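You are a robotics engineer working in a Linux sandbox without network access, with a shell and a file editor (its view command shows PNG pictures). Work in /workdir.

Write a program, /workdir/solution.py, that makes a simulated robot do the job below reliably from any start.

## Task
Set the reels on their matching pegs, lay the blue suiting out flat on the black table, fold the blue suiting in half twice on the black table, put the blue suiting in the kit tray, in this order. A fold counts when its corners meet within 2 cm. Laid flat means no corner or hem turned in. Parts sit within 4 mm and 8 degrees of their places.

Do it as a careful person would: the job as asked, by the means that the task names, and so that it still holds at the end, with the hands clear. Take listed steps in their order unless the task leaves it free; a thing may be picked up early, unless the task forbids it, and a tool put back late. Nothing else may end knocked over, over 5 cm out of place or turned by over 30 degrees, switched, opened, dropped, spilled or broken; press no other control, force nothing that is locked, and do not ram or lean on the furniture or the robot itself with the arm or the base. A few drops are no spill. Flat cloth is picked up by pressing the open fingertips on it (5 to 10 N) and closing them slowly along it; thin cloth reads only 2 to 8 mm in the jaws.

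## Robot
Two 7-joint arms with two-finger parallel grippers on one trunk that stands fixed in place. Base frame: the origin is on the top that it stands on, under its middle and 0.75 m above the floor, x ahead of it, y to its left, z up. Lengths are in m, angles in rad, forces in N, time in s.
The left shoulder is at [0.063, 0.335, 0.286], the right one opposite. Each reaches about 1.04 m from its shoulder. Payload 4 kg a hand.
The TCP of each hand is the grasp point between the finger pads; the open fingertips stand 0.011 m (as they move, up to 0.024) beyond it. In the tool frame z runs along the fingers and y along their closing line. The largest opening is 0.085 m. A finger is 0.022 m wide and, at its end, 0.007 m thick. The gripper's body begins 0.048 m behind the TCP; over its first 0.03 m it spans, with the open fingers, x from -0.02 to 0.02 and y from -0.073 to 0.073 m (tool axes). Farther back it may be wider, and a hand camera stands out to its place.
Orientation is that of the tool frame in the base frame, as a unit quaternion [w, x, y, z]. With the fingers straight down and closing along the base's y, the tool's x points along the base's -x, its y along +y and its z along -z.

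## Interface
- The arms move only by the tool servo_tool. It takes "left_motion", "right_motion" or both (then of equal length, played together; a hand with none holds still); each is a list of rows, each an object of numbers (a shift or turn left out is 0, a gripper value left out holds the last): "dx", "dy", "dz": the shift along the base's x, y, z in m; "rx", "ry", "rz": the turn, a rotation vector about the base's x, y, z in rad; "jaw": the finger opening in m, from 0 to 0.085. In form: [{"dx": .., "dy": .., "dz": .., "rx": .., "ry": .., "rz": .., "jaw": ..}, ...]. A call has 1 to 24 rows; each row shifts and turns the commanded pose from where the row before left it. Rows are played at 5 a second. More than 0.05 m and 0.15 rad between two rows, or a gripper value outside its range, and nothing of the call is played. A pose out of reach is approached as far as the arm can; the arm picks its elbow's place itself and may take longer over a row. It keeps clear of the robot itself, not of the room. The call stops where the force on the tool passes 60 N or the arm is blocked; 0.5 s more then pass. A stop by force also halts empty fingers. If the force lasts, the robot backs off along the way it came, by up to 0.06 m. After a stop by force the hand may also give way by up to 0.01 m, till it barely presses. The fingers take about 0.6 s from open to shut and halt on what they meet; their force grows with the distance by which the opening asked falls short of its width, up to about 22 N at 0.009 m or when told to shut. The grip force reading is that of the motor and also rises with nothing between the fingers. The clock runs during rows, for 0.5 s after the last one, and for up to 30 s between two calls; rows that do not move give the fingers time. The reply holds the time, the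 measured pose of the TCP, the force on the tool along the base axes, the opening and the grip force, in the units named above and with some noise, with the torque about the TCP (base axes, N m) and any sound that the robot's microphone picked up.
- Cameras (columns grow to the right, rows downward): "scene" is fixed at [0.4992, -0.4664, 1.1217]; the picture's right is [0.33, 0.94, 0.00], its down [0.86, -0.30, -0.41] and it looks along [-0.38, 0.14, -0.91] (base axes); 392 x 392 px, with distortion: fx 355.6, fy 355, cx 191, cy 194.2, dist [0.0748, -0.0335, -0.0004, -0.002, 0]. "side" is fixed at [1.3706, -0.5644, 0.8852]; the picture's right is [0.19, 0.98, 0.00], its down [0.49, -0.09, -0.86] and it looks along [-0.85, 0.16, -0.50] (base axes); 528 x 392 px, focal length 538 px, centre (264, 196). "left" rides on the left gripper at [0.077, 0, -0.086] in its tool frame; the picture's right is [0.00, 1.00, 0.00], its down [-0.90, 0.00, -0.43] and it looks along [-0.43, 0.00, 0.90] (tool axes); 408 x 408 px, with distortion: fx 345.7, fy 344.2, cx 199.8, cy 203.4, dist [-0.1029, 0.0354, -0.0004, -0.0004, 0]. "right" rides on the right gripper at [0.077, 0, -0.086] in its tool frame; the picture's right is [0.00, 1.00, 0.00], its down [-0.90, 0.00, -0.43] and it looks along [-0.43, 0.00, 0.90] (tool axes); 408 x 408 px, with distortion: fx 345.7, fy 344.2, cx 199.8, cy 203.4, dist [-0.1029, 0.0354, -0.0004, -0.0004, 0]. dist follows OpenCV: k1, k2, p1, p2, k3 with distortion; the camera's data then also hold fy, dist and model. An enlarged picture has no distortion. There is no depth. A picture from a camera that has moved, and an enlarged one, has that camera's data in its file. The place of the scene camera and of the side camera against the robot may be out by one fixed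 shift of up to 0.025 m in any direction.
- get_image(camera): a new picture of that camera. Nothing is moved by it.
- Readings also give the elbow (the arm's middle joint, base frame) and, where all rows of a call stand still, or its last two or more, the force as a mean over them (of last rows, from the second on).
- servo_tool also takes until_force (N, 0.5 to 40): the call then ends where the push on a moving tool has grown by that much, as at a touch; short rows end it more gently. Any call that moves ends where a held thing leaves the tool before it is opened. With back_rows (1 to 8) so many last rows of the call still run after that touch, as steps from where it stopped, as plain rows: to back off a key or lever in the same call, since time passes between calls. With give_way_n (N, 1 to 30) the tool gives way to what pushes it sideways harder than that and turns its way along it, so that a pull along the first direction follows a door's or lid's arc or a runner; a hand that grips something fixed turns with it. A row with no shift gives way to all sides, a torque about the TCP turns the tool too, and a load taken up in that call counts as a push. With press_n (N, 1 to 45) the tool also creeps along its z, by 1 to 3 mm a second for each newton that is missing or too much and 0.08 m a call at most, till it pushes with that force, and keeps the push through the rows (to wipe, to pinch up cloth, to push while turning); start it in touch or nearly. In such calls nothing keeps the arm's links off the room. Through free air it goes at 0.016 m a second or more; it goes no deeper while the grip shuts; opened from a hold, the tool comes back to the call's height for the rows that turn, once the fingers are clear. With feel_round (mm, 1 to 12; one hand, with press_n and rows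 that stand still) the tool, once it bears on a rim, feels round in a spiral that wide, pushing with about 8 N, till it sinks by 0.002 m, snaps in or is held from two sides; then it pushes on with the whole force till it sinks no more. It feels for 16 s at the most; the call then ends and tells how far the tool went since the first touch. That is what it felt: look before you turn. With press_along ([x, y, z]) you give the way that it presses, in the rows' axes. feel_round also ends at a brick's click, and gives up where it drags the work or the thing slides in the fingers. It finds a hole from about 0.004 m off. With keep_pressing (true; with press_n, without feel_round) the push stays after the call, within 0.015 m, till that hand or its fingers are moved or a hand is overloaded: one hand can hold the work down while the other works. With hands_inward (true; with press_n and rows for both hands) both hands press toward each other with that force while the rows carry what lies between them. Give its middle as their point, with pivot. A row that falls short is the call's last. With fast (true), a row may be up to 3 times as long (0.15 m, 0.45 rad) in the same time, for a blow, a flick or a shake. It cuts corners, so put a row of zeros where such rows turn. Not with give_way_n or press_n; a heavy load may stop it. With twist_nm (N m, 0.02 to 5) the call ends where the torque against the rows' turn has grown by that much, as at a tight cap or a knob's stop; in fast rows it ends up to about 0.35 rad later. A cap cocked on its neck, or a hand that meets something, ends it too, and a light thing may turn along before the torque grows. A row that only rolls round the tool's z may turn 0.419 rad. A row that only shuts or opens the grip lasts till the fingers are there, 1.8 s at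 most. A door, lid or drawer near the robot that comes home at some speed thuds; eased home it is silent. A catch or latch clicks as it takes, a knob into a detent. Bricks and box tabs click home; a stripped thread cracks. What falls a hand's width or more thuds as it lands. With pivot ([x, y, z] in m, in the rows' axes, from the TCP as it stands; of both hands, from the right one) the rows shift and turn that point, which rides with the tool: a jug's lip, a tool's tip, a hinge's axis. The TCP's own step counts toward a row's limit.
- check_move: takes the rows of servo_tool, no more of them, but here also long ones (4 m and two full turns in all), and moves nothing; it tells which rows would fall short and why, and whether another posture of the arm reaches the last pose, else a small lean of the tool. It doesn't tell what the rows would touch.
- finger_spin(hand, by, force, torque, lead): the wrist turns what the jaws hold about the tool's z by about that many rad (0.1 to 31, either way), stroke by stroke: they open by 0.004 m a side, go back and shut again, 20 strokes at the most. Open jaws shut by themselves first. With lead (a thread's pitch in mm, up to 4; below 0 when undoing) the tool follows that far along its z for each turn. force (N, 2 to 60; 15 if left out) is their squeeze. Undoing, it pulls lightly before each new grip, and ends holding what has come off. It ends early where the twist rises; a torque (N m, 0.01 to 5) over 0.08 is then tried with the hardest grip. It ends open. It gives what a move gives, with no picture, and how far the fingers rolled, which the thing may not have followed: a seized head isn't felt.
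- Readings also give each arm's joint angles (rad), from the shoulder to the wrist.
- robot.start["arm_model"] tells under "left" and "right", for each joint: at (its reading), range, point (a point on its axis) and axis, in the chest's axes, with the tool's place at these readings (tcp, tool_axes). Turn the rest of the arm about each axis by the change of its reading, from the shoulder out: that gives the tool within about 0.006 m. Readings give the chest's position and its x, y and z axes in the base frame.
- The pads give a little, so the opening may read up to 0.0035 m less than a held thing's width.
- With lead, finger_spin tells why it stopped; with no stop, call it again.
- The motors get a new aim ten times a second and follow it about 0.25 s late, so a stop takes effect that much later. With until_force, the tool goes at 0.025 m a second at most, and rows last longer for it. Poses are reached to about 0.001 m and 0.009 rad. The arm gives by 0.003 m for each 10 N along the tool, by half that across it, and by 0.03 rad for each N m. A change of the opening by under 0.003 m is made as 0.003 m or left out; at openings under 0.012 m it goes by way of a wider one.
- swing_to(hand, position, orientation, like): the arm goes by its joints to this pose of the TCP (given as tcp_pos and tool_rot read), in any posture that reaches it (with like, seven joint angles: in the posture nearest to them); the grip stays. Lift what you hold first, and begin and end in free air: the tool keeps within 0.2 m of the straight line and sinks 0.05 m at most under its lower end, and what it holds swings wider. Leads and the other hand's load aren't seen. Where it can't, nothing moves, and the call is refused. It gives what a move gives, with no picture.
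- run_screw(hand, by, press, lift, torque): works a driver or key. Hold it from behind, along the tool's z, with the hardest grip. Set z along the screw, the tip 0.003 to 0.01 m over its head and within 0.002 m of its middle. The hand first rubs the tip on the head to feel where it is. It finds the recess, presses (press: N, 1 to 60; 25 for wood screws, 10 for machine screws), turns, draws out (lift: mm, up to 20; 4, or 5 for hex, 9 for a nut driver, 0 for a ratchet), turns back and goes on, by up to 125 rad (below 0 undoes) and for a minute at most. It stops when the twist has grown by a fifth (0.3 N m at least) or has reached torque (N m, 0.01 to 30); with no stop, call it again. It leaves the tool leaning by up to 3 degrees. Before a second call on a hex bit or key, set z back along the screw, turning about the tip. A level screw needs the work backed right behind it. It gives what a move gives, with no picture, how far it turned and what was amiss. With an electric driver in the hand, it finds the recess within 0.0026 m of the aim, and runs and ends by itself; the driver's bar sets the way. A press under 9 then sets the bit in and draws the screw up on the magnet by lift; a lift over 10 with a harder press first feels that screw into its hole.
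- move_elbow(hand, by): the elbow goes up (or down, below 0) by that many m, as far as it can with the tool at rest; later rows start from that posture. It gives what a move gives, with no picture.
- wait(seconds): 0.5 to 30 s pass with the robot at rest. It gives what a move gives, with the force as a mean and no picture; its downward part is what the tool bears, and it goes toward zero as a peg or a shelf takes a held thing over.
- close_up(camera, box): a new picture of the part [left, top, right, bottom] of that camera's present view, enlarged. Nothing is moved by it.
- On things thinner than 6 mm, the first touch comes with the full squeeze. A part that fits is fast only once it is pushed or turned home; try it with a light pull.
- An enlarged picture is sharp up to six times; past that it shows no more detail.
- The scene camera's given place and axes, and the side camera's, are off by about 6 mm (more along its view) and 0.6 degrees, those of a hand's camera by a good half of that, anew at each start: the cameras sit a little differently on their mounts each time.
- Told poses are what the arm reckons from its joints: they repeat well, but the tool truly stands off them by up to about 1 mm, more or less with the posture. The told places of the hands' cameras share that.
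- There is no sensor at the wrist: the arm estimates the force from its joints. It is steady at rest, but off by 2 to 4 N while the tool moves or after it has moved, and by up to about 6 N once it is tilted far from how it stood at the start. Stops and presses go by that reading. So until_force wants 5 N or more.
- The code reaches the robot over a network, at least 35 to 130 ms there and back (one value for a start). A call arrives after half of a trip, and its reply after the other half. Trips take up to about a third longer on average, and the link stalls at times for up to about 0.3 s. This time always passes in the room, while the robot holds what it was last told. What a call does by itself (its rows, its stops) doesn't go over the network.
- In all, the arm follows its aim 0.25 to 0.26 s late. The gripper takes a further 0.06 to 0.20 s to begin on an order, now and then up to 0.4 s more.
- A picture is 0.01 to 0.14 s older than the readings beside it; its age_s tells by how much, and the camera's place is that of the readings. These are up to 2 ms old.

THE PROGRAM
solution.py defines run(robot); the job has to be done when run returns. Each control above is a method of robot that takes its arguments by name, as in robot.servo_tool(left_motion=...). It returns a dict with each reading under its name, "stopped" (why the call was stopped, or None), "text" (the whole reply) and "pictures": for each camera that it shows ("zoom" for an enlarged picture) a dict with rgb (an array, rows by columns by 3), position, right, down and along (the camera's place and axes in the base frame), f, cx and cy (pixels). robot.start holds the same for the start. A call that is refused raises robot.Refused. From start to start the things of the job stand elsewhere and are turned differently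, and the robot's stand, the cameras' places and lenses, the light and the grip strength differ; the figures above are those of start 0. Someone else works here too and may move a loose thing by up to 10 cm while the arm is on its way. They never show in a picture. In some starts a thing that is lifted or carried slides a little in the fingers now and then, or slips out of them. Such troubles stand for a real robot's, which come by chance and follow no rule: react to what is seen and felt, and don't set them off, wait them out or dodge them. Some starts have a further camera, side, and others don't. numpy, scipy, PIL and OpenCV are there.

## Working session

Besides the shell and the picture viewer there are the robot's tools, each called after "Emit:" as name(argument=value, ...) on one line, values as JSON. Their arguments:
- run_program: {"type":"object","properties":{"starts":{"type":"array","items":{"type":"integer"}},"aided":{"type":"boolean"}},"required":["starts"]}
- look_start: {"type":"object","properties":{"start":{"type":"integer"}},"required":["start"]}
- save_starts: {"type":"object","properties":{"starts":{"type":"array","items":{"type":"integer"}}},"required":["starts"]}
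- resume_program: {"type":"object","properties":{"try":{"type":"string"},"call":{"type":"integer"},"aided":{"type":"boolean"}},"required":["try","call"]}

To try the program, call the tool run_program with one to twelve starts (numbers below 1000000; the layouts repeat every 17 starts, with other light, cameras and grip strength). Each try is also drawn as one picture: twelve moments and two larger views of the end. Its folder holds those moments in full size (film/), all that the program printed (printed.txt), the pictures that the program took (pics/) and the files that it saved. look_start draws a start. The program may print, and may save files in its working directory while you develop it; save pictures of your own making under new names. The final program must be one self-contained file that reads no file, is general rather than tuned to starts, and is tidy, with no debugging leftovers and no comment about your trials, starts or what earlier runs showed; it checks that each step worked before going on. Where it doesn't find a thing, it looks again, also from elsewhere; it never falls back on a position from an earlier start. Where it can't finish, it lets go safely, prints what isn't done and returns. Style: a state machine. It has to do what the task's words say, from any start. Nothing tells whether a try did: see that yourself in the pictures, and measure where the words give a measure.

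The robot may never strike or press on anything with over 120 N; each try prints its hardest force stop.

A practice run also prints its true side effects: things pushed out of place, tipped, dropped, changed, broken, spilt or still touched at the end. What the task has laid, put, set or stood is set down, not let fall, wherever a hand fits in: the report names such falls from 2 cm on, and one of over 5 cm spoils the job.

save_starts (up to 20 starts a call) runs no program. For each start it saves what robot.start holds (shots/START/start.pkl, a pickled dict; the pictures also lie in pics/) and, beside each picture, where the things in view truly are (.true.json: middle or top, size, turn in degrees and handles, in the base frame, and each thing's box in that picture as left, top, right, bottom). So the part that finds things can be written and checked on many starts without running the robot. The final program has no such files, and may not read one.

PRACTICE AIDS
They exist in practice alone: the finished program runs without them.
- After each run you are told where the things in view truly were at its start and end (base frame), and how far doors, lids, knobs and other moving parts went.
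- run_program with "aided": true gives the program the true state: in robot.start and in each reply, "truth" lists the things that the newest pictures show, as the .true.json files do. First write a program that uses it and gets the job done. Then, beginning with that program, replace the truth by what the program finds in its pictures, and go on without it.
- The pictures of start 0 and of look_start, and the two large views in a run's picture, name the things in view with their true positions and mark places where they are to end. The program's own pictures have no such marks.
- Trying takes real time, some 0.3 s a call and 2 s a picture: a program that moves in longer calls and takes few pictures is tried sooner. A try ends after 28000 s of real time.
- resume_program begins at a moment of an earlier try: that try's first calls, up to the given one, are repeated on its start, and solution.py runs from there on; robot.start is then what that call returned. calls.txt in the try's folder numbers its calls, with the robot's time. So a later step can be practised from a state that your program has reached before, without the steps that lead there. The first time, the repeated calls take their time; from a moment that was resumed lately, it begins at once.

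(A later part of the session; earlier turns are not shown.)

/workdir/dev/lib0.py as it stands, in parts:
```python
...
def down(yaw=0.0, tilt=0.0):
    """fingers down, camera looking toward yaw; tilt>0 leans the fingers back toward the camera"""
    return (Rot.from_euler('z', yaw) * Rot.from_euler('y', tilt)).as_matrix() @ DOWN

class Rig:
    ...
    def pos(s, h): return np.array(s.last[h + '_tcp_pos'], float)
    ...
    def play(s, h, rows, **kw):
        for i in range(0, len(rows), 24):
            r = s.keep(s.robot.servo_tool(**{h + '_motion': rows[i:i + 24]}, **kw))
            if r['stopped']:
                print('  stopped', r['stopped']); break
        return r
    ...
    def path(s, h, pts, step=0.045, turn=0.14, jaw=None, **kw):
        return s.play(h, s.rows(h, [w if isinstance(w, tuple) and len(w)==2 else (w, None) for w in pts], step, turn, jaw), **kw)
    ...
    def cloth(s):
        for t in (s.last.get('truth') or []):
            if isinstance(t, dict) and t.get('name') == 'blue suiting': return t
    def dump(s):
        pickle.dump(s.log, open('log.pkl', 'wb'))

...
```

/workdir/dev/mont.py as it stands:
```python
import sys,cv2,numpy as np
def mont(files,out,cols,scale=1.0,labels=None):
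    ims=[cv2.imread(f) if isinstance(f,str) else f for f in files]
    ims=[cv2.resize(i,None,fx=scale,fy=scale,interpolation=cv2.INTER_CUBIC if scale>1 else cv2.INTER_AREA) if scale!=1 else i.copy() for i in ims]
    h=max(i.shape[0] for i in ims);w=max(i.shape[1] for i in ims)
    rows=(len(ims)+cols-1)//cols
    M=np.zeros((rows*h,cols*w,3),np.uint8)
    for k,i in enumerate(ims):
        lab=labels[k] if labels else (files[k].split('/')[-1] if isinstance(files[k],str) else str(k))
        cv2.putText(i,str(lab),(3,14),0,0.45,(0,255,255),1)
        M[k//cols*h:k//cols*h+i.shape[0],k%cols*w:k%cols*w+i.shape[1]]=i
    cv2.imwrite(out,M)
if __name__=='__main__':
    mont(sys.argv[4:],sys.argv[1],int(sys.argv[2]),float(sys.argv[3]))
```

View /workdir/view/a.png

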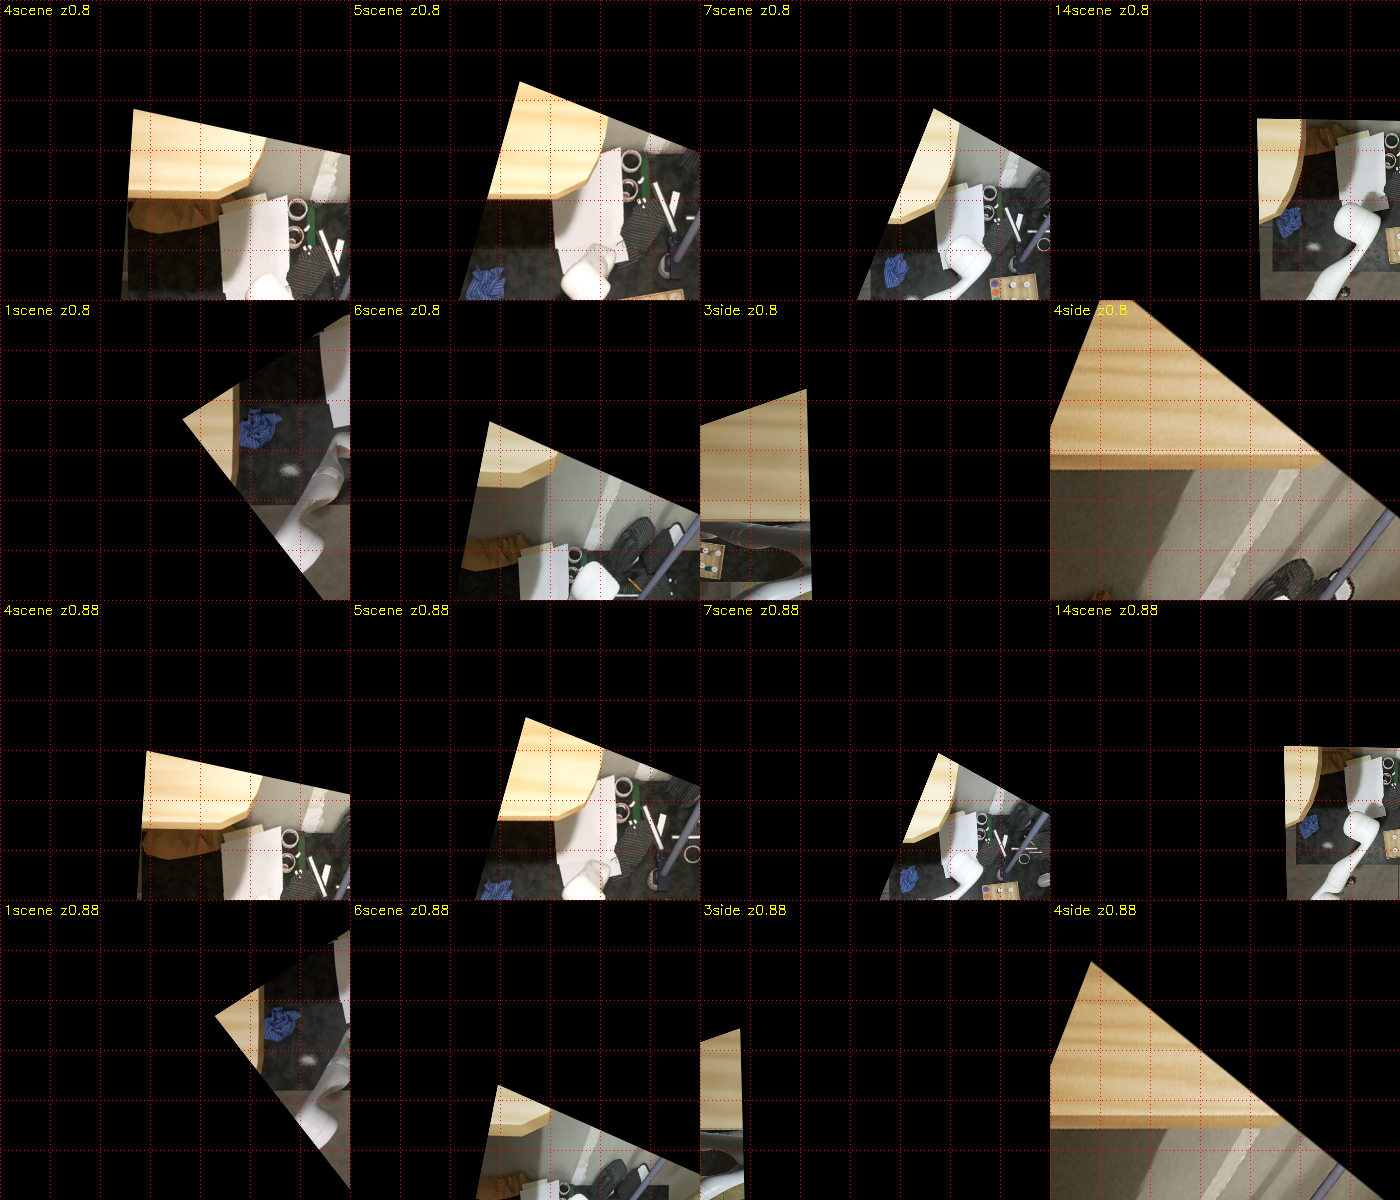

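```bash
cd /workdir; cat >> dev/lib0.py <<'E'

LOG = []
def say(*a):
    LOG.append(' '.join(str(x) for x in a))
    open('log.txt', 'w').write('\n'.join(LOG) + '\n')
def r3(v): return np.round(np.asarray(v, float), 3).tolist()
def wrap(a): return (a + math.pi) % (2 * math.pi) - math.pi
CAM_IN_TOOL = np.array([0.077, 0, -0.086])
def look(g, c, size=0.40, tag='', h=0.52, via=True):
    R = down(0, 0.30); cam = np.array([c[0], c[1], h]); p = cam - R @ CAM_IN_TOOL
    q = g.pos('right')
    g.path('right', ([([q[0], q[1], max(q[2], 0.09)], None)] if via else []) + [(p, R)], step=0.05, turn=0.15, jaw=0.085)
    f = 345.7; u = 200; v = 203 - f * math.tan(0.145); r = f * size / 2 / h
    pic = g.pic('right', [u - r, max(0, v - r), u + r, max(0, v - r) + 2 * r], tag)
    c = g.cloth(); say('look', tag, c and (c['own_corners'], c['lies_open'], c['top_z']), 't', g.last['time'])
    return pic
def near_yaw(yaw, p):
    ref = 0.0
    return ref + (yaw - ref + math.pi / 2) % math.pi - math.pi / 2
def grab(g, xy, closing, opening=0.045, force=7, n=6, h='right'):
    yaw = near_yaw(closing - math.pi / 2, xy)
    g.path(h, [([xy[0], xy[1], 0.08], down(yaw)), ([xy[0], xy[1], 0.026], None)], jaw=opening, step=0.05, turn=0.15)
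    g.play(h, [{'jaw': opening}] * 2, press_n=force); z1 = g.pos(h)[2]; f1 = g.last[h + '_ft_force'][2]
    g.play(h, [{'jaw': float(j)} for j in np.linspace(opening, 0, n + 1)[1:]], press_n=force)
    say('grab', r3(xy), round(math.degrees(closing)), 'z', z1, f1, g.pos(h)[2], g.last[h + '_ft_force'][2], 'gap', g.last[h + '_finger_gap'], 't', g.last['time'])
    return g.last[h + '_finger_gap']
E
cat > dev/e4.py <<'E'
def fit_square(C, L, centre=None):
    best=None
    for s in (1,-1):
        U=np.array([[-1,-1],[1,-1],[1,1],[-1,1]])*[1,s]*L/2
        u=U[:,0]+1j*U[:,1]; c=C[:,0]+1j*C[:,1]; m=c.mean()
        k=((c-m)*u.conj()).sum(); 
        if best is None or abs(k)>best[0]:
            t=u*k/abs(k)+(m if centre is None else centre[0]+1j*centre[1]); best=(abs(k),np.stack([t.real,t.imag],1))
    return best[1]
def run(robot):
    g = Rig(robot); L=0.275
    cen=np.array([0.14,-0.72])
    look(g,[0.08,-0.76],0.42,'start')
    c=g.cloth(); C=np.array(c['own_corners'])[:,:2]
    T=fit_square(C,L,cen)
    for it in range(9):
        c=g.cloth(); C=np.array(c['own_corners'])[:,:2]
        if it>=4: T=fit_square(C,L+0.006)
        err=np.linalg.norm(C-T,axis=1)
        i=[3,1,0,2][it] if it<4 else int(np.argmax(err))
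        say('it',it,'err',r3(err),'corner',i)
        if it>=4 and err.max()<0.008: break
        d=np.array(c['centre'][:2])-C[i]; d/=np.linalg.norm(d)
        p=C[i]+d*0.01
        gap=grab(g,p,math.atan2(d[1],d[0]))
        e=T.mean(0)-T[i]; e/=np.linalg.norm(e); q=T[i]+e*0.01
        H=0.03+min(0.06,0.4*np.linalg.norm(q-p))
        g.path('right',[[*p,H],[*(0.4*p+0.6*q),H],[*q,0.03]],step=0.02)
        say('gap',g.last['right_finger_gap'])
        g.play('right',[{'jaw':0.04},{'dz':0.03}])
        look(g,cen,0.42,'it%d'%it)
    g.dump()
E
cat dev/lib0.py dev/e4.py > solution.py
```

```text
(no output)
```

Emit:
run_program(starts=[0,2,4,9], aided=true)

```text
start 0: the program ran to its end; ended at 144 s after 65 calls; force stops 0; side effects: none; picture: runs/006_start0/film.png
truly, at the start (base frame, m): kit tray middle [0.19, -0.056, 0.02], turned -4.0 degrees; cream thread reel middle [0.235, -0.129, 0.031], turned -4.0 degrees; teal thread reel middle [0.131, -0.114, 0.031], turned -4.0 degrees; orange thread reel middle [0.149, -0.033, 0.031], turned -4.0 degrees; purple thread reel middle [0.246, -0.048, 0.031], turned -4.0 degrees; blue suiting middle [0.043, -0.79, 0.013], its own corners [[-0.052, -0.8, 0.0], [-0.028, -0.708, 0.0], [0.006, -0.696, 0.003], [0.137, -0.892, 0.0]], 33% lying open; black table top [-0.057, -0.129, 0.0], turned 90.0 degrees; kit tray top [0.188, -0.086, 0.005], turned -4.0 degrees
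truly, at the end (base frame, m): kit tray middle [0.19, -0.056, 0.02], turned -4.0 degrees; cream thread reel middle [0.235, -0.129, 0.031], turned -4.0 degrees; teal thread reel middle [0.131, -0.114, 0.031], turned -4.0 degrees; orange thread reel middle [0.149, -0.033, 0.031], turned -4.0 degrees; purple thread reel middle [0.246, -0.048, 0.031], turned -4.0 degrees; blue suiting middle [-0.082, -0.56, 0.004], its own corners [[-0.231, -0.699, 0.0], [-0.168, -0.473, 0.03], [0.058, -0.417, 0.001], [0.053, -0.701, 0.0]], 91% lying open; black table top [-0.057, -0.129, 0.0], turned 90.0 degrees; kit tray top [0.188, -0.086, 0.005], turned -4.0 degrees
  stopped stopped in row 5 (right hand): the held thing left the tool; the commanded pose is now the measured one

start 2: the program ran to its end; ended at 157 s after 65 calls; force stops 0; side effects: suiting blue on the floor; picture: runs/006_start2/film.png
truly, at the start (base frame, m): kit tray middle [0.221, -0.154, 0.02], turned 89.0 degrees; cream thread reel middle [0.292, -0.105, 0.031], turned 89.0 degrees; teal thread reel middle [0.283, -0.21, 0.031], turned 89.0 degrees; orange thread reel middle [0.201, -0.196, 0.031], turned 89.0 degrees; purple thread reel middle [0.21, -0.098, 0.031], turned 89.0 degrees; blue suiting middle [0.09, -0.758, 0.013], its own corners [[0.03, -0.821, 0.004], [0.01, -0.695, 0.014], [0.05, -0.722, 0.02], [0.215, -0.829, 0.0]], 32% lying open; black table top [-0.057, -0.129, 0.0], turned 90.0 degrees; kit tray top [0.252, -0.155, 0.005], turned 89.0 degrees
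truly, at the end (base frame, m): kit tray middle [0.221, -0.154, 0.02], turned 89.0 degrees; cream thread reel middle [0.292, -0.105, 0.031], turned 89.0 degrees; teal thread reel middle [0.283, -0.21, 0.031], turned 89.0 degrees; orange thread reel middle [0.201, -0.196, 0.031], turned 89.0 degrees; purple thread reel middle [0.21, -0.098, 0.031], turned 89.0 degrees; blue suiting middle [0.091, -0.911, -0.738], its own corners [[0.049, -0.935, -0.75], [-0.086, -0.862, -0.74], [0.157, -0.835, -0.75], [0.254, -0.954, -0.741]], 31% lying open; black table top [-0.057, -0.129, 0.0], turned 90.0 degrees; kit tray top [0.252, -0.155, 0.005], turned 89.0 degrees

start 4: the program ran to its end; ended at 138 s after 65 calls; force stops 0; side effects: suiting blue on the floor; picture: runs/006_start4/film.png
truly, at the start (base frame, m): kit tray middle [0.22, -0.071, 0.02], turned -2.0 degrees; cream thread reel middle [0.268, -0.142, 0.031], turned -2.0 degrees; teal thread reel middle [0.163, -0.131, 0.031], turned -2.0 degrees; orange thread reel middle [0.179, -0.049, 0.031], turned -2.0 degrees; purple thread reel middle [0.276, -0.06, 0.031], turned -2.0 degrees; blue suiting middle [0.092, -0.765, 0.012], its own corners [[0.01, -0.77, 0.0], [0.044, -0.674, 0.0], [0.104, -0.668, 0.036], [0.184, -0.881, 0.0]], 37% lying open; black table top [-0.057, -0.128, 0.0], turned 90.0 degrees; kit tray top [0.219, -0.101, 0.005], turned -2.0 degrees
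truly, at the end (base frame, m): kit tray middle [0.22, -0.071, 0.02], turned -2.0 degrees; cream thread reel middle [0.268, -0.142, 0.031], turned -2.0 degrees; teal thread reel middle [0.163, -0.131, 0.031], turned -2.0 degrees; orange thread reel middle [0.179, -0.049, 0.031], turned -2.0 degrees; purple thread reel middle [0.276, -0.06, 0.031], turned -2.0 degrees; blue suiting middle [0.011, -1.012, -0.745], its own corners [[-0.003, -0.93, -0.75], [-0.149, -1.033, -0.742], [0.047, -1.2, -0.75], [0.014, -1.019, -0.717]], 58% lying open; black table top [-0.057, -0.128, 0.0], turned 90.0 degrees; kit tray top [0.219, -0.101, 0.005], turned -2.0 degrees

start 9: the program ran to its end; ended at 144 s after 65 calls; force stops 0; side effects: suiting blue on the floor; picture: runs/006_start9/film.png
truly, at the start (base frame, m): kit tray middle [0.235, -0.069, 0.02], turned -8.0 degrees; cream thread reel middle [0.274, -0.146, 0.031], turned -8.0 degrees; teal thread reel middle [0.171, -0.122, 0.031], turned -8.0 degrees; orange thread reel middle [0.196, -0.043, 0.031], turned -8.0 degrees; purple thread reel middle [0.292, -0.065, 0.031], turned -8.0 degrees; blue suiting middle [0.091, -0.721, 0.015], its own corners [[0.005, -0.743, 0.01], [0.025, -0.647, 0.023], [0.046, -0.659, 0.004], [0.211, -0.792, 0.0]], 28% lying open; black table top [-0.057, -0.129, 0.0], turned 90.0 degrees; kit tray top [0.231, -0.099, 0.005], turned -8.0 degrees
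truly, at the end (base frame, m): kit tray middle [0.235, -0.069, 0.02], turned -8.0 degrees; cream thread reel middle [0.274, -0.146, 0.031], turned -8.0 degrees; teal thread reel middle [0.171, -0.122, 0.031], turned -8.0 degrees; orange thread reel middle [0.196, -0.043, 0.031], turned -8.0 degrees; purple thread reel middle [0.292, -0.065, 0.031], turned -8.0 degrees; blue suiting middle [0.043, -0.895, -0.744], its own corners [[-0.059, -1.021, -0.75], [-0.117, -0.846, -0.75], [0.063, -0.91, -0.729], [0.193, -0.963, -0.75]], 59% lying open; black table top [-0.057, -0.129, 0.0], turned 90.0 degrees; kit tray top [0.231, -0.099, 0.005], turned -8.0 degrees
```

```bash
cd /workdir; cat > dev/vz.py <<'E'
import sys,glob,os
sys.path.insert(0,'/workdir/dev')
from mont import mont
fs=[];lab=[];cols=int(sys.argv[2])
import numpy as np
for run in sorted(glob.glob('/workdir/runs/%s*'%sys.argv[1])):
    f=[f for f in sorted(glob.glob(run+'/pics/*.png')) if not os.path.basename(f).startswith('000')]
    if len(sys.argv)>4: f=eval('f[%s]'%sys.argv[4])
    lab+=[run.split('_')[-1][5:]+':'+os.path.basename(x)[:3] for x in f]; fs+=f
    while len(fs)%cols: fs.append(np.zeros((8,8,3),np.uint8)); lab.append('')
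mont(fs,'/workdir/view/a.png',cols,float(sys.argv[3]),lab)
E
python3 dev/vz.py 006 10 0.5; cut -c1-150 runs/006_start0/log.txt
```

```text
look start ([[-0.052, -0.8, 0.0], [-0.028, -0.708, 0.0], [0.006, -0.696, 0.003], [0.137, -0.892, 0.0]], 0.33, 0.048) t 2.9
it 0 err [0.089, 0.12, 0.29, 0.153] corner 3
grab [0.13, -0.885] 133 z 0.0229 3.6 0.0253 6.1 gap 0.0016 t 9.3
gap 0.0016
look it0 ([[0.026, -0.945, -0.012], [-0.033, -0.774, 0.0], [0.09, -0.663, 0.0], [0.295, -0.849, 0.0]], 0.63, 0.043) t 17.3
it 1 err [0.082, 0.186, 0.2, 0.01] corner 1
grab [-0.023, -0.776] -12 z 0.0232 5.1 0.0252 7.1 gap 0.0016 t 25.2
gap 0.0016
look it1 ([[-0.056, -0.858, 0.0], [-0.012, -0.585, 0.0], [0.213, -0.575, 0.001], [0.235, -0.865, 0.0]], 0.9, 0.016) t 33.1
it 2 err [0.066, 0.009, 0.057, 0.052] corner 0
grab [-0.049, -0.851] 42 z 0.0227 4.1 0.0254 6.5 gap 0.0008 t 43.7
gap 0.0
look it2 ([[-0.062, -0.866, 0.0], [-0.047, -0.601, 0.0], [0.22, -0.586, 0.001], [0.219, -0.877, 0.0]], 0.95, 0.013) t 49.7
it 3 err [0.072, 0.044, 0.051, 0.071] corner 2
grab [0.213, -0.593] -133 z 0.023 3.5 0.025 8.4 gap 0.0 t 61.0
gap 0.0
look it3 ([[-0.052, -0.864, 0.0], [-0.038, -0.59, 0.0], [0.23, -0.576, 0.001], [0.232, -0.862, 0.0]], 0.98, 0.011) t 66.5
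it 4 err [0.005, 0.012, 0.007, 0.002] corner 1
grab [-0.031, -0.597] -45 z 0.0229 4.4 0.0252 6.2 gap 0.002 t 78.0
gap 0.002
look it4 ([[-0.065, -0.852, 0.0], [-0.042, -0.585, 0.0], [0.221, -0.566, 0.001], [0.22, -0.85, 0.0]], 0.98, 0.011) t 83.3
it 5 err [0.008, 0.019, 0.008, 0.005] corner 1
grab [-0.035, -0.592] -45 z 0.0231 1.6 0.0252 5.3 gap 0.002 t 90.5
gap 0.002
look it5 ([[-0.088, -0.83, 0.0], [-0.056, -0.577, 0.0], [0.195, -0.541, 0.001], [0.198, -0.824, 0.0]], 0.97, 0.011) t 95.9
it 6 err [0.013, 0.033, 0.012, 0.01] corner 1
grab [-0.049, -0.584] -44 z 0.0233 0.3 0.0252 8.1 gap 0.0028 t 107.0
gap 0.0028
look it6 ([[-0.123, -0.796, 0.0], [-0.074, -0.556, 0.009], [0.158, -0.505, 0.001], [0.162, -0.789, 0.0]], 0.94, 0.011) t 112.6
it 7 err [0.017, 0.05, 0.018, 0.016] corner 1
grab [-0.067, -0.563] -45 z 0.024 0.7 0.0252 8.5 gap 0.002 t 119.1
gap 0.002
look it7 ([[-0.173, -0.752, 0.0], [-0.114, -0.522, 0.015], [0.11, -0.463, 0.001], [0.113, -0.746, 0.0]], 0.92, 0.022) t 125.4
it 8 err [0.021, 0.06, 0.021, 0.019] corner 1
grab [-0.107, -0.529] -45 z 0.0229 3.6 0.0251 6.2 gap 0.0032 t 137.2
gap 0.002
look it8 ([[-0.231, -0.699, 0.0], [-0.168, -0.473, 0.03], [0.058, -0.417, 0.001], [0.053, -0.701, 0.0]], 0.91, 0.032) t 143.6
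```

View /workdir/view/a.png

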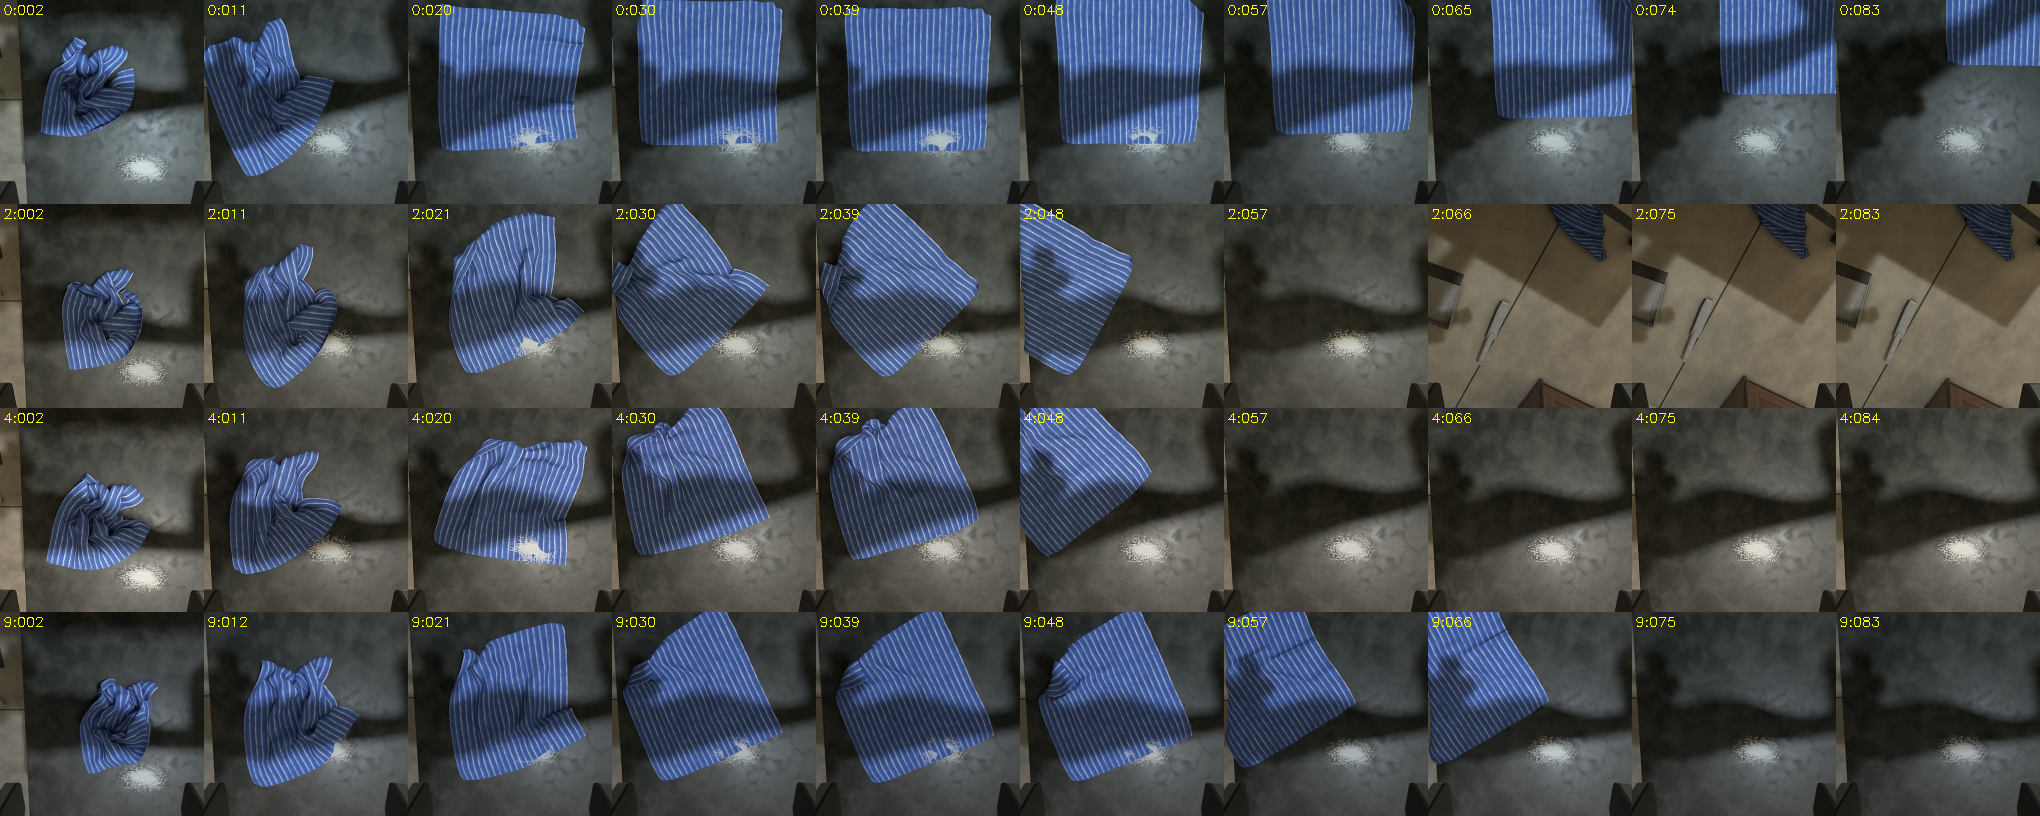

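```bash
cd /workdir; python3 dev/mont.py view/a.png 4 1.25 runs/006_start0/pics/0{11,20,30,39}_zoom.png runs/006_start2/pics/0{02,11,21,30}_zoom.png runs/006_start4/pics/0{02,11,20,30}_zoom.png; for s in 2 4 9; do grep -E "^(look|grab)" runs/006_start$s/log.txt | head -9 | cut -c1-130; done
```

```text
look start ([[0.03, -0.821, 0.004], [0.01, -0.695, 0.014], [0.05, -0.722, 0.02], [0.215, -0.829, 0.0]], 0.32, 0.042) t 2.6
grab [0.206, -0.824] 150 z 0.0227 7.5 0.0252 5.9 gap 0.0016 t 9.1
look it0 ([[0.056, -0.799, 0.04], [0.02, -0.708, 0.0], [0.106, -0.676, 0.039], [0.316, -0.802, 0.0]], 0.47, 0.04) t 15.4
grab [0.029, -0.712] -23 z 0.0227 5.1 0.0252 6.8 gap 0.0024 t 26.0
look it1 ([[0.014, -0.781, 0.036], [-0.038, -0.634, 0.0], [0.149, -0.571, 0.03], [0.283, -0.815, 0.0]], 0.71, 0.036) t 32.6
grab [0.023, -0.776] 28 z 0.0226 5.8 0.0252 7.3 gap 0.002 t 39.3
look it2 ([[0.062, -0.877, 0.028], [-0.08, -0.798, 0.0], [0.092, -0.604, 0.001], [0.288, -0.814, 0.0]], 0.77, 0.038) t 46.1
grab [0.093, -0.614] -87 z 0.0227 5.0 0.0249 5.2 gap 0.0 t 57.1
look it3 ([[0.061, -0.87, 0.022], [-0.087, -0.794, 0.0], [0.095, -0.597, 0.014], [0.292, -0.794, 0.0]], 0.83, 0.029) t 64.2
look start ([[0.01, -0.77, 0.0], [0.044, -0.674, 0.0], [0.104, -0.668, 0.036], [0.184, -0.881, 0.0]], 0.37, 0.042) t 2.5
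grab [0.178, -0.873] 128 z 0.0231 2.6 0.0255 6.3 gap 0.0016 t 9.1
look it0 ([[0.027, -0.778, 0.024], [0.018, -0.697, 0.007], [0.123, -0.648, 0.021], [0.265, -0.868, 0.0]], 0.47, 0.039) t 15.1
grab [0.026, -0.703] -38 z 0.0229 7.0 0.0254 6.4 gap 0.0016 t 21.7
look it1 ([[0.003, -0.708, 0.018], [0.003, -0.576, 0.0], [0.252, -0.595, 0.001], [0.206, -0.88, 0.0]], 0.72, 0.033) t 28.9
grab [0.013, -0.708] -3 z 0.0238 1.6 0.0265 7.4 gap 0.0032 t 35.8
look it2 ([[-0.015, -0.834, 0.014], [-0.081, -0.74, 0.0], [0.151, -0.6, 0.001], [0.232, -0.879, 0.0]], 0.74, 0.038) t 43.7
grab [0.147, -0.609] -114 z 0.0229 5.7 0.0251 6.5 gap 0.0 t 59.5
look it3 ([[-0.009, -0.825, 0.015], [-0.081, -0.721, 0.0], [0.154, -0.591, 0.006], [0.244, -0.86, 0.0]], 0.78, 0.031) t 67.7
look start ([[0.005, -0.743, 0.01], [0.025, -0.647, 0.023], [0.046, -0.659, 0.004], [0.211, -0.792, 0.0]], 0.28, 0.052) t 3.1
grab [0.202, -0.787] 149 z 0.0239 2.9 0.0248 6.8 gap 0.0015 t 14.4
look it0 ([[0.041, -0.809, 0.039], [0.03, -0.67, 0.011], [0.145, -0.609, 0.0], [0.301, -0.831, 0.0]], 0.53, 0.05) t 21.3
grab [0.038, -0.675] -33 z 0.0227 3.3 0.0249 6.3 gap 0.0015 t 27.8
look it1 ([[0.017, -0.815, 0.037], [-0.041, -0.617, 0.0], [0.188, -0.558, 0.0], [0.287, -0.827, 0.0]], 0.78, 0.05) t 34.0
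grab [0.024, -0.808] 42 z 0.0233 2.9 0.0256 7.7 gap 0.0015 t 40.6
look it2 ([[0.063, -0.842, 0.031], [-0.08, -0.706, 0.0], [0.179, -0.572, 0.0], [0.285, -0.836, 0.0]], 0.87, 0.033) t 46.3
grab [0.175, -0.581] -111 z 0.0227 1.6 0.025 6.7 gap 0.0 t 62.0
look it3 ([[0.07, -0.826, 0.014], [-0.071, -0.684, 0.0], [0.187, -0.557, 0.0], [0.293, -0.819, 0.0]], 0.89, 0.032) t 67.7
```

View /workdir/view/a.png

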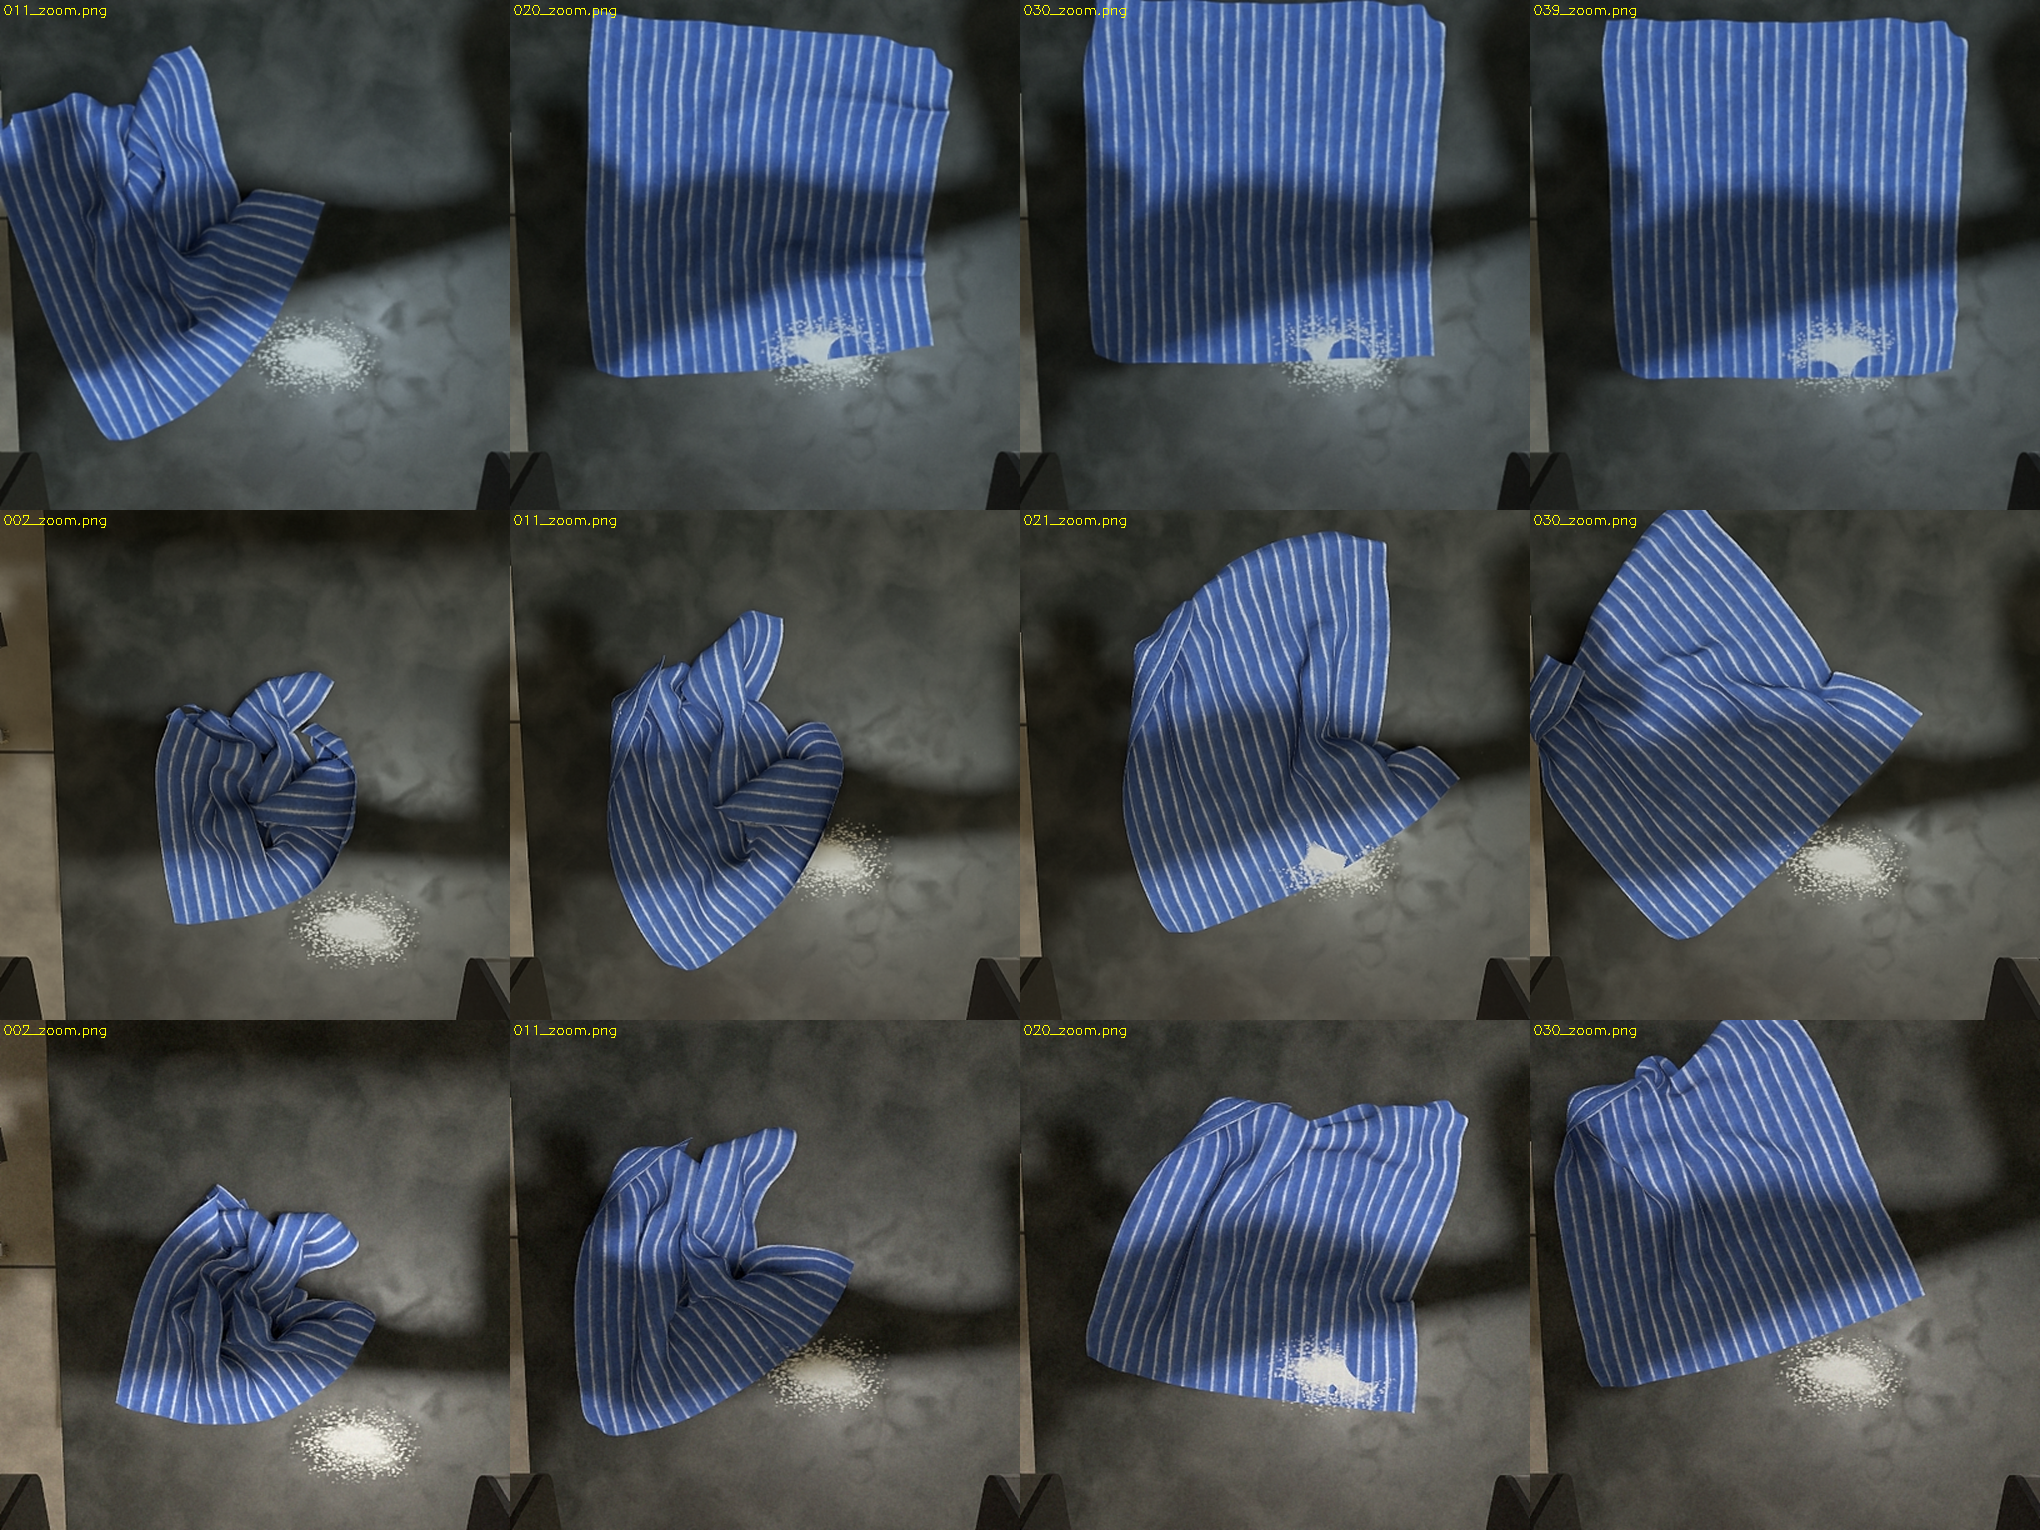

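Emit:
save_starts(starts=[17,34,51,68,85,102,119,136,19,21,26,1000,2001,30002,400003])

```text
shots/17: start.pkl, pics/000_scene.true.json, pics/000_right.true.json, pics/000_left.true.json, pics/000_side.true.json
shots/34: start.pkl, pics/000_scene.true.json, pics/000_right.true.json, pics/000_left.true.json, pics/000_side.true.json
shots/51: start.pkl, pics/000_scene.true.json, pics/000_right.true.json, pics/000_left.true.json, pics/000_side.true.json
shots/68: start.pkl, pics/000_scene.true.json, pics/000_right.true.json, pics/000_left.true.json, pics/000_side.true.json
shots/85: start.pkl, pics/000_scene.true.json, pics/000_right.true.json, pics/000_left.true.json, pics/000_side.true.json
shots/102: start.pkl, pics/000_scene.true.json, pics/000_right.true.json, pics/000_left.true.json, pics/000_side.true.json
shots/119: start.pkl, pics/000_scene.true.json, pics/000_right.true.json, pics/000_left.true.json, pics/000_side.true.json
shots/136: start.pkl, pics/000_scene.true.json, pics/000_right.true.json, pics/000_left.true.json, pics/000_side.true.json
shots/19: start.pkl, pics/000_scene.true.json, pics/000_right.true.json, pics/000_left.true.json, pics/000_side.true.json
shots/21: start.pkl, pics/000_scene.true.json, pics/000_right.true.json, pics/000_left.true.json, pics/000_side.true.json
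shots/26: start.pkl, pics/000_scene.true.json, pics/000_right.true.json, pics/000_left.true.json, pics/000_side.true.json
shots/1000: start.pkl, pics/000_scene.true.json, pics/000_right.true.json, pics/000_left.true.json, pics/000_side.true.json
shots/2001: start.pkl, pics/000_scene.true.json, pics/000_right.true.json, pics/000_left.true.json, pics/000_side.true.json
shots/30002: start.pkl, pics/000_scene.true.json, pics/000_right.true.json, pics/000_left.true.json, pics/000_side.true.json
shots/400003: start.pkl, pics/000_scene.true.json, pics/000_right.true.json, pics/000_left.true.json, pics/000_side.true.json
```

```bash
cd /workdir; sed -n 25,34p runs/006_start0/calls.txt; python3 - <<'E'
import json,pickle,glob
for i in [0,17,34,51,68,85,102,119,136,2,19,4,21,9,26,1000,2001,30002,400003]:
    d=pickle.load(open(f'shots/{i}/start.pkl','rb'))
    T={}
    for f in glob.glob(f'shots/{i}/pics/*.true.json'):
        for t in json.load(open(f))['things']: T.setdefault(t['name'],t)
    print(i,i%17,d['right_tcp_pos'],d['pictures']['scene']['position'],list(d['pictures'])[3:],T['kit tray'].get('centre'),T.get('blue suiting',{}).get('own_corners'), T['black table']['top'][1])
E
```

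```text
25 54.0 s servo_tool
26 61.0 s servo_tool
27 62.8 s servo_tool
28 64.1 s servo_tool
29 66.5 s servo_tool
30 66.5 s close_up
31 69.4 s servo_tool
32 70.4 s servo_tool
33 78.0 s servo_tool
34 79.1 s servo_tool
0 0 [0.4082, -0.6318, 0.2927] [ 0.4992 -0.4664  1.1217] ['side'] [0.19, -0.056, 0.02] [[-0.052, -0.8, 0.0], [-0.028, -0.708, 0.0], [0.006, -0.696, 0.003], [0.137, -0.892, 0.0]] -0.129
17 0 [0.4495, -0.561, 0.3437] [ 0.3658 -0.3289  1.1525] ['side'] [0.19, -0.056, 0.02] [[-0.052, -0.8, 0.0], [-0.028, -0.708, 0.0], [0.006, -0.696, 0.003], [0.137, -0.892, 0.0]] -0.129
34 0 [0.4168, -0.6263, 0.3237] [ 0.0206 -0.1168  1.0983] ['side'] [0.19, -0.056, 0.02] [[-0.052, -0.8, 0.0], [-0.028, -0.708, 0.0], [0.006, -0.696, 0.003], [0.137, -0.892, 0.0]] -0.128
51 0 [0.4192, -0.5225, 0.3272] [ 0.3425 -0.3517  1.1531] ['side'] [0.19, -0.056, 0.02] [[-0.052, -0.8, 0.0], [-0.028, -0.708, 0.0], [0.006, -0.696, 0.003], [0.137, -0.892, 0.0]] -0.129
68 0 [0.4813, -0.561, 0.2927] [ 0.1221 -0.2055  1.1296] ['side'] [0.19, -0.056, 0.02] [[-0.052, -0.8, 0.0], [-0.028, -0.708, 0.0], [0.006, -0.696, 0.003], [0.137, -0.892, 0.0]] -0.128
85 0 [0.3703, -0.5064, 0.3479] [ 0.2915 -0.3828  1.1237] ['side'] [0.19, -0.056, 0.02] [[-0.052, -0.8, 0.0], [-0.028, -0.708, 0.0], [0.006, -0.696, 0.003], [0.137, -0.892, 0.0]] -0.128
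102 0 [0.4004, -0.5565, 0.306] [ 0.3898 -0.51    1.1351] ['side'] [0.19, -0.056, 0.02] [[-0.052, -0.8, 0.0], [-0.028, -0.708, 0.0], [0.006, -0.696, 0.003], [0.137, -0.892, 0.0]] -0.129
119 0 [0.4897, -0.5847, 0.2874] [-0.0574 -0.1361  1.0769] ['side'] [0.19, -0.056, 0.02] [[-0.052, -0.8, 0.0], [-0.028, -0.708, 0.0], [0.006, -0.696, 0.003], [0.137, -0.892, 0.0]] -0.128
136 0 [0.3772, -0.501, 0.3255] [ 0.31   -0.4174  1.1627] ['side'] [0.19, -0.056, 0.02] [[-0.052, -0.8, 0.0], [-0.028, -0.708, 0.0], [0.006, -0.696, 0.003], [0.137, -0.892, 0.0]] -0.128
2 2 [0.4106, -0.5095, 0.2744] [ 0.4863 -0.5479  1.0858] ['side'] [0.221, -0.154, 0.02] [[0.03, -0.821, 0.004], [0.01, -0.695, 0.014], [0.05, -0.722, 0.02], [0.215, -0.829, 0.0]] -0.129
19 2 [0.3706, -0.3971, 0.3218] [ 0.3348 -0.0845  1.0247] ['side'] [0.221, -0.154, 0.02] [[0.03, -0.821, 0.004], [0.01, -0.695, 0.014], [0.05, -0.722, 0.02], [0.215, -0.829, 0.0]] -0.129
4 4 [0.4638, -0.575, 0.3141] [ 0.579  -0.427   1.4334] ['side'] [0.22, -0.071, 0.02] [[0.01, -0.77, 0.0], [0.044, -0.674, 0.0], [0.104, -0.668, 0.036], [0.184, -0.881, 0.0]] -0.128
21 4 [0.3931, -0.48, 0.3325] [ 0.4048 -0.3835  1.1359] ['side'] [0.22, -0.071, 0.02] [[0.01, -0.77, 0.0], [0.044, -0.674, 0.0], [0.104, -0.668, 0.036], [0.184, -0.881, 0.0]] -0.128
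9 9 [0.3634, -0.477, 0.3343] [ 0.4368 -0.4876  1.0743] ['side'] [0.235, -0.069, 0.02] [[0.005, -0.743, 0.01], [0.025, -0.647, 0.023], [0.046, -0.659, 0.004], [0.211, -0.792, 0.0]] -0.129
26 9 [0.4341, -0.5373, 0.2828] [-0.0542 -0.1941  1.0652] ['side'] [0.235, -0.069, 0.02] [[0.005, -0.743, 0.01], [0.025, -0.647, 0.023], [0.046, -0.659, 0.004], [0.21, -0.792, 0.0]] -0.128
1000 14 [0.4419, -0.6087, 0.2917] [ 0.4538 -0.451   1.113 ] ['side'] [0.193, -0.047, 0.02] [[-0.032, -0.841, 0.003], [-0.03, -0.749, 0.012], [-0.005, -0.76, 0.01], [0.165, -0.864, 0.001]] -0.129
2001 12 [0.4336, -0.6147, 0.2424] [-0.1425 -0.2292  1.079 ] ['side'] [0.235, -0.017, 0.02] [[-0.003, -0.819, 0.0], [0.004, -0.716, 0.0], [0.021, -0.757, 0.008], [0.193, -0.855, 0.0]] -0.128
30002 14 [0.3477, -0.5366, 0.3403] [ 0.5003 -0.6065  1.4659] ['side'] [0.193, -0.047, 0.02] [[-0.032, -0.841, 0.003], [-0.031, -0.749, 0.012], [-0.005, -0.76, 0.01], [0.165, -0.864, 0.001]] -0.128
400003 10 [0.4819, -0.5779, 0.2393] [-0.0017 -0.1743  1.1155] ['side'] [0.232, -0.002, 0.02] [[-0.062, -0.771, 0.0], [-0.029, -0.649, 0.0], [-0.01, -0.704, 0.012], [0.107, -0.856, 0.0]] -0.128
```

```bash
cd /workdir; cat >> dev/lib0.py <<'E'
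KEYS = {4082: 0, 4495: 17, 4168: 34, 4192: 51, 4813: 68, 3703: 85, 4004: 102, 4897: 119, 3772: 136, 4106: 2, 3706: 19, 4638: 4, 3931: 21, 3634: 9, 4341: 26}
def which(robot): return KEYS.get(int(round(robot.start['right_tcp_pos'][0] * 1e4)))
def fit_square(C, L, centre=None):
    best = None
    for s in (1, -1):
        U = np.array([[-1, -1], [1, -1], [1, 1], [-1, 1]]) * [1, s] * L / 2
        u = U[:, 0] + 1j * U[:, 1]; c = C[:, 0] + 1j * C[:, 1]; m = c.mean()
        k = ((c - m) * u.conj()).sum()
        if best is None or abs(k) > best[0]:
            t = u * k / abs(k) + (m if centre is None else centre[0] + 1j * centre[1]); best = (abs(k), np.stack([t.real, t.imag], 1))
    return best[1]
def slide(g, p, q, force=5, opening=0.0, step=0.015, h='right', closing=None):
    p = np.array(p); q = np.array(q); d = q - p
    yaw = near_yaw((math.atan2(d[1], d[0]) + math.pi / 2 if closing is None else closing) - math.pi / 2, p)
    g.path(h, [([*p, 0.08], down(yaw)), ([*p, 0.027], None)], jaw=opening, step=0.05, turn=0.15)
    t0 = g.last['time']
    g.play(h, [{'jaw': opening}] * 1, press_n=force); z1 = g.pos(h)[2]; f1 = g.last[h + '_ft_force']; t1 = g.last['time']
    n = max(2, math.ceil(np.linalg.norm(d) / step))
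    g.play(h, [{'dx': float(d[0] / n), 'dy': float(d[1] / n)}] * n, press_n=force)
    say('slide', r3(p), r3(q), 'z', z1, f1, r3(g.pos(h)), g.last[h + '_ft_force'], 'dt', round(t1 - t0, 1), round(g.last['time'] - t1, 1))
E
cat > dev/e5.py <<'E'
def run(robot):
    g = Rig(robot); L=0.285; s=which(robot)
    cen=np.array([0.07,-0.72])
    opening={17:0.03}.get(s,0.0)
    look(g,cen,0.44,'start')
    c=g.cloth(); C=np.array(c['own_corners'])[:,:2]
    T=fit_square(C,L,cen)
    for it in range(7):
        c=g.cloth(); C=np.array(c['own_corners'])[:,:2]
        if it>=2: T=fit_square(C,L+0.004,cen)
        T[:,1]=np.maximum(T[:,1],-0.90)
        err=np.linalg.norm(C-T,axis=1)
        i=[3,1,0,2][it] if it<4 else int(np.argmax(err))
        say('it',it,'err',r3(err),'corner',i)
        if c['lies_open']>0.985: break
        d=np.array(c['centre'][:2])-C[i]; d/=np.linalg.norm(d)
        p=C[i]+d*0.02
        e=T.mean(0)-T[i]; e/=np.linalg.norm(e); q=T[i]+e*0.02
        slide(g,p,q,5,opening)
        look(g,cen,0.44,'it%d'%it)
    g.dump()
E
cat dev/lib0.py dev/e5.py > solution.py
```

```text
(no output)
```

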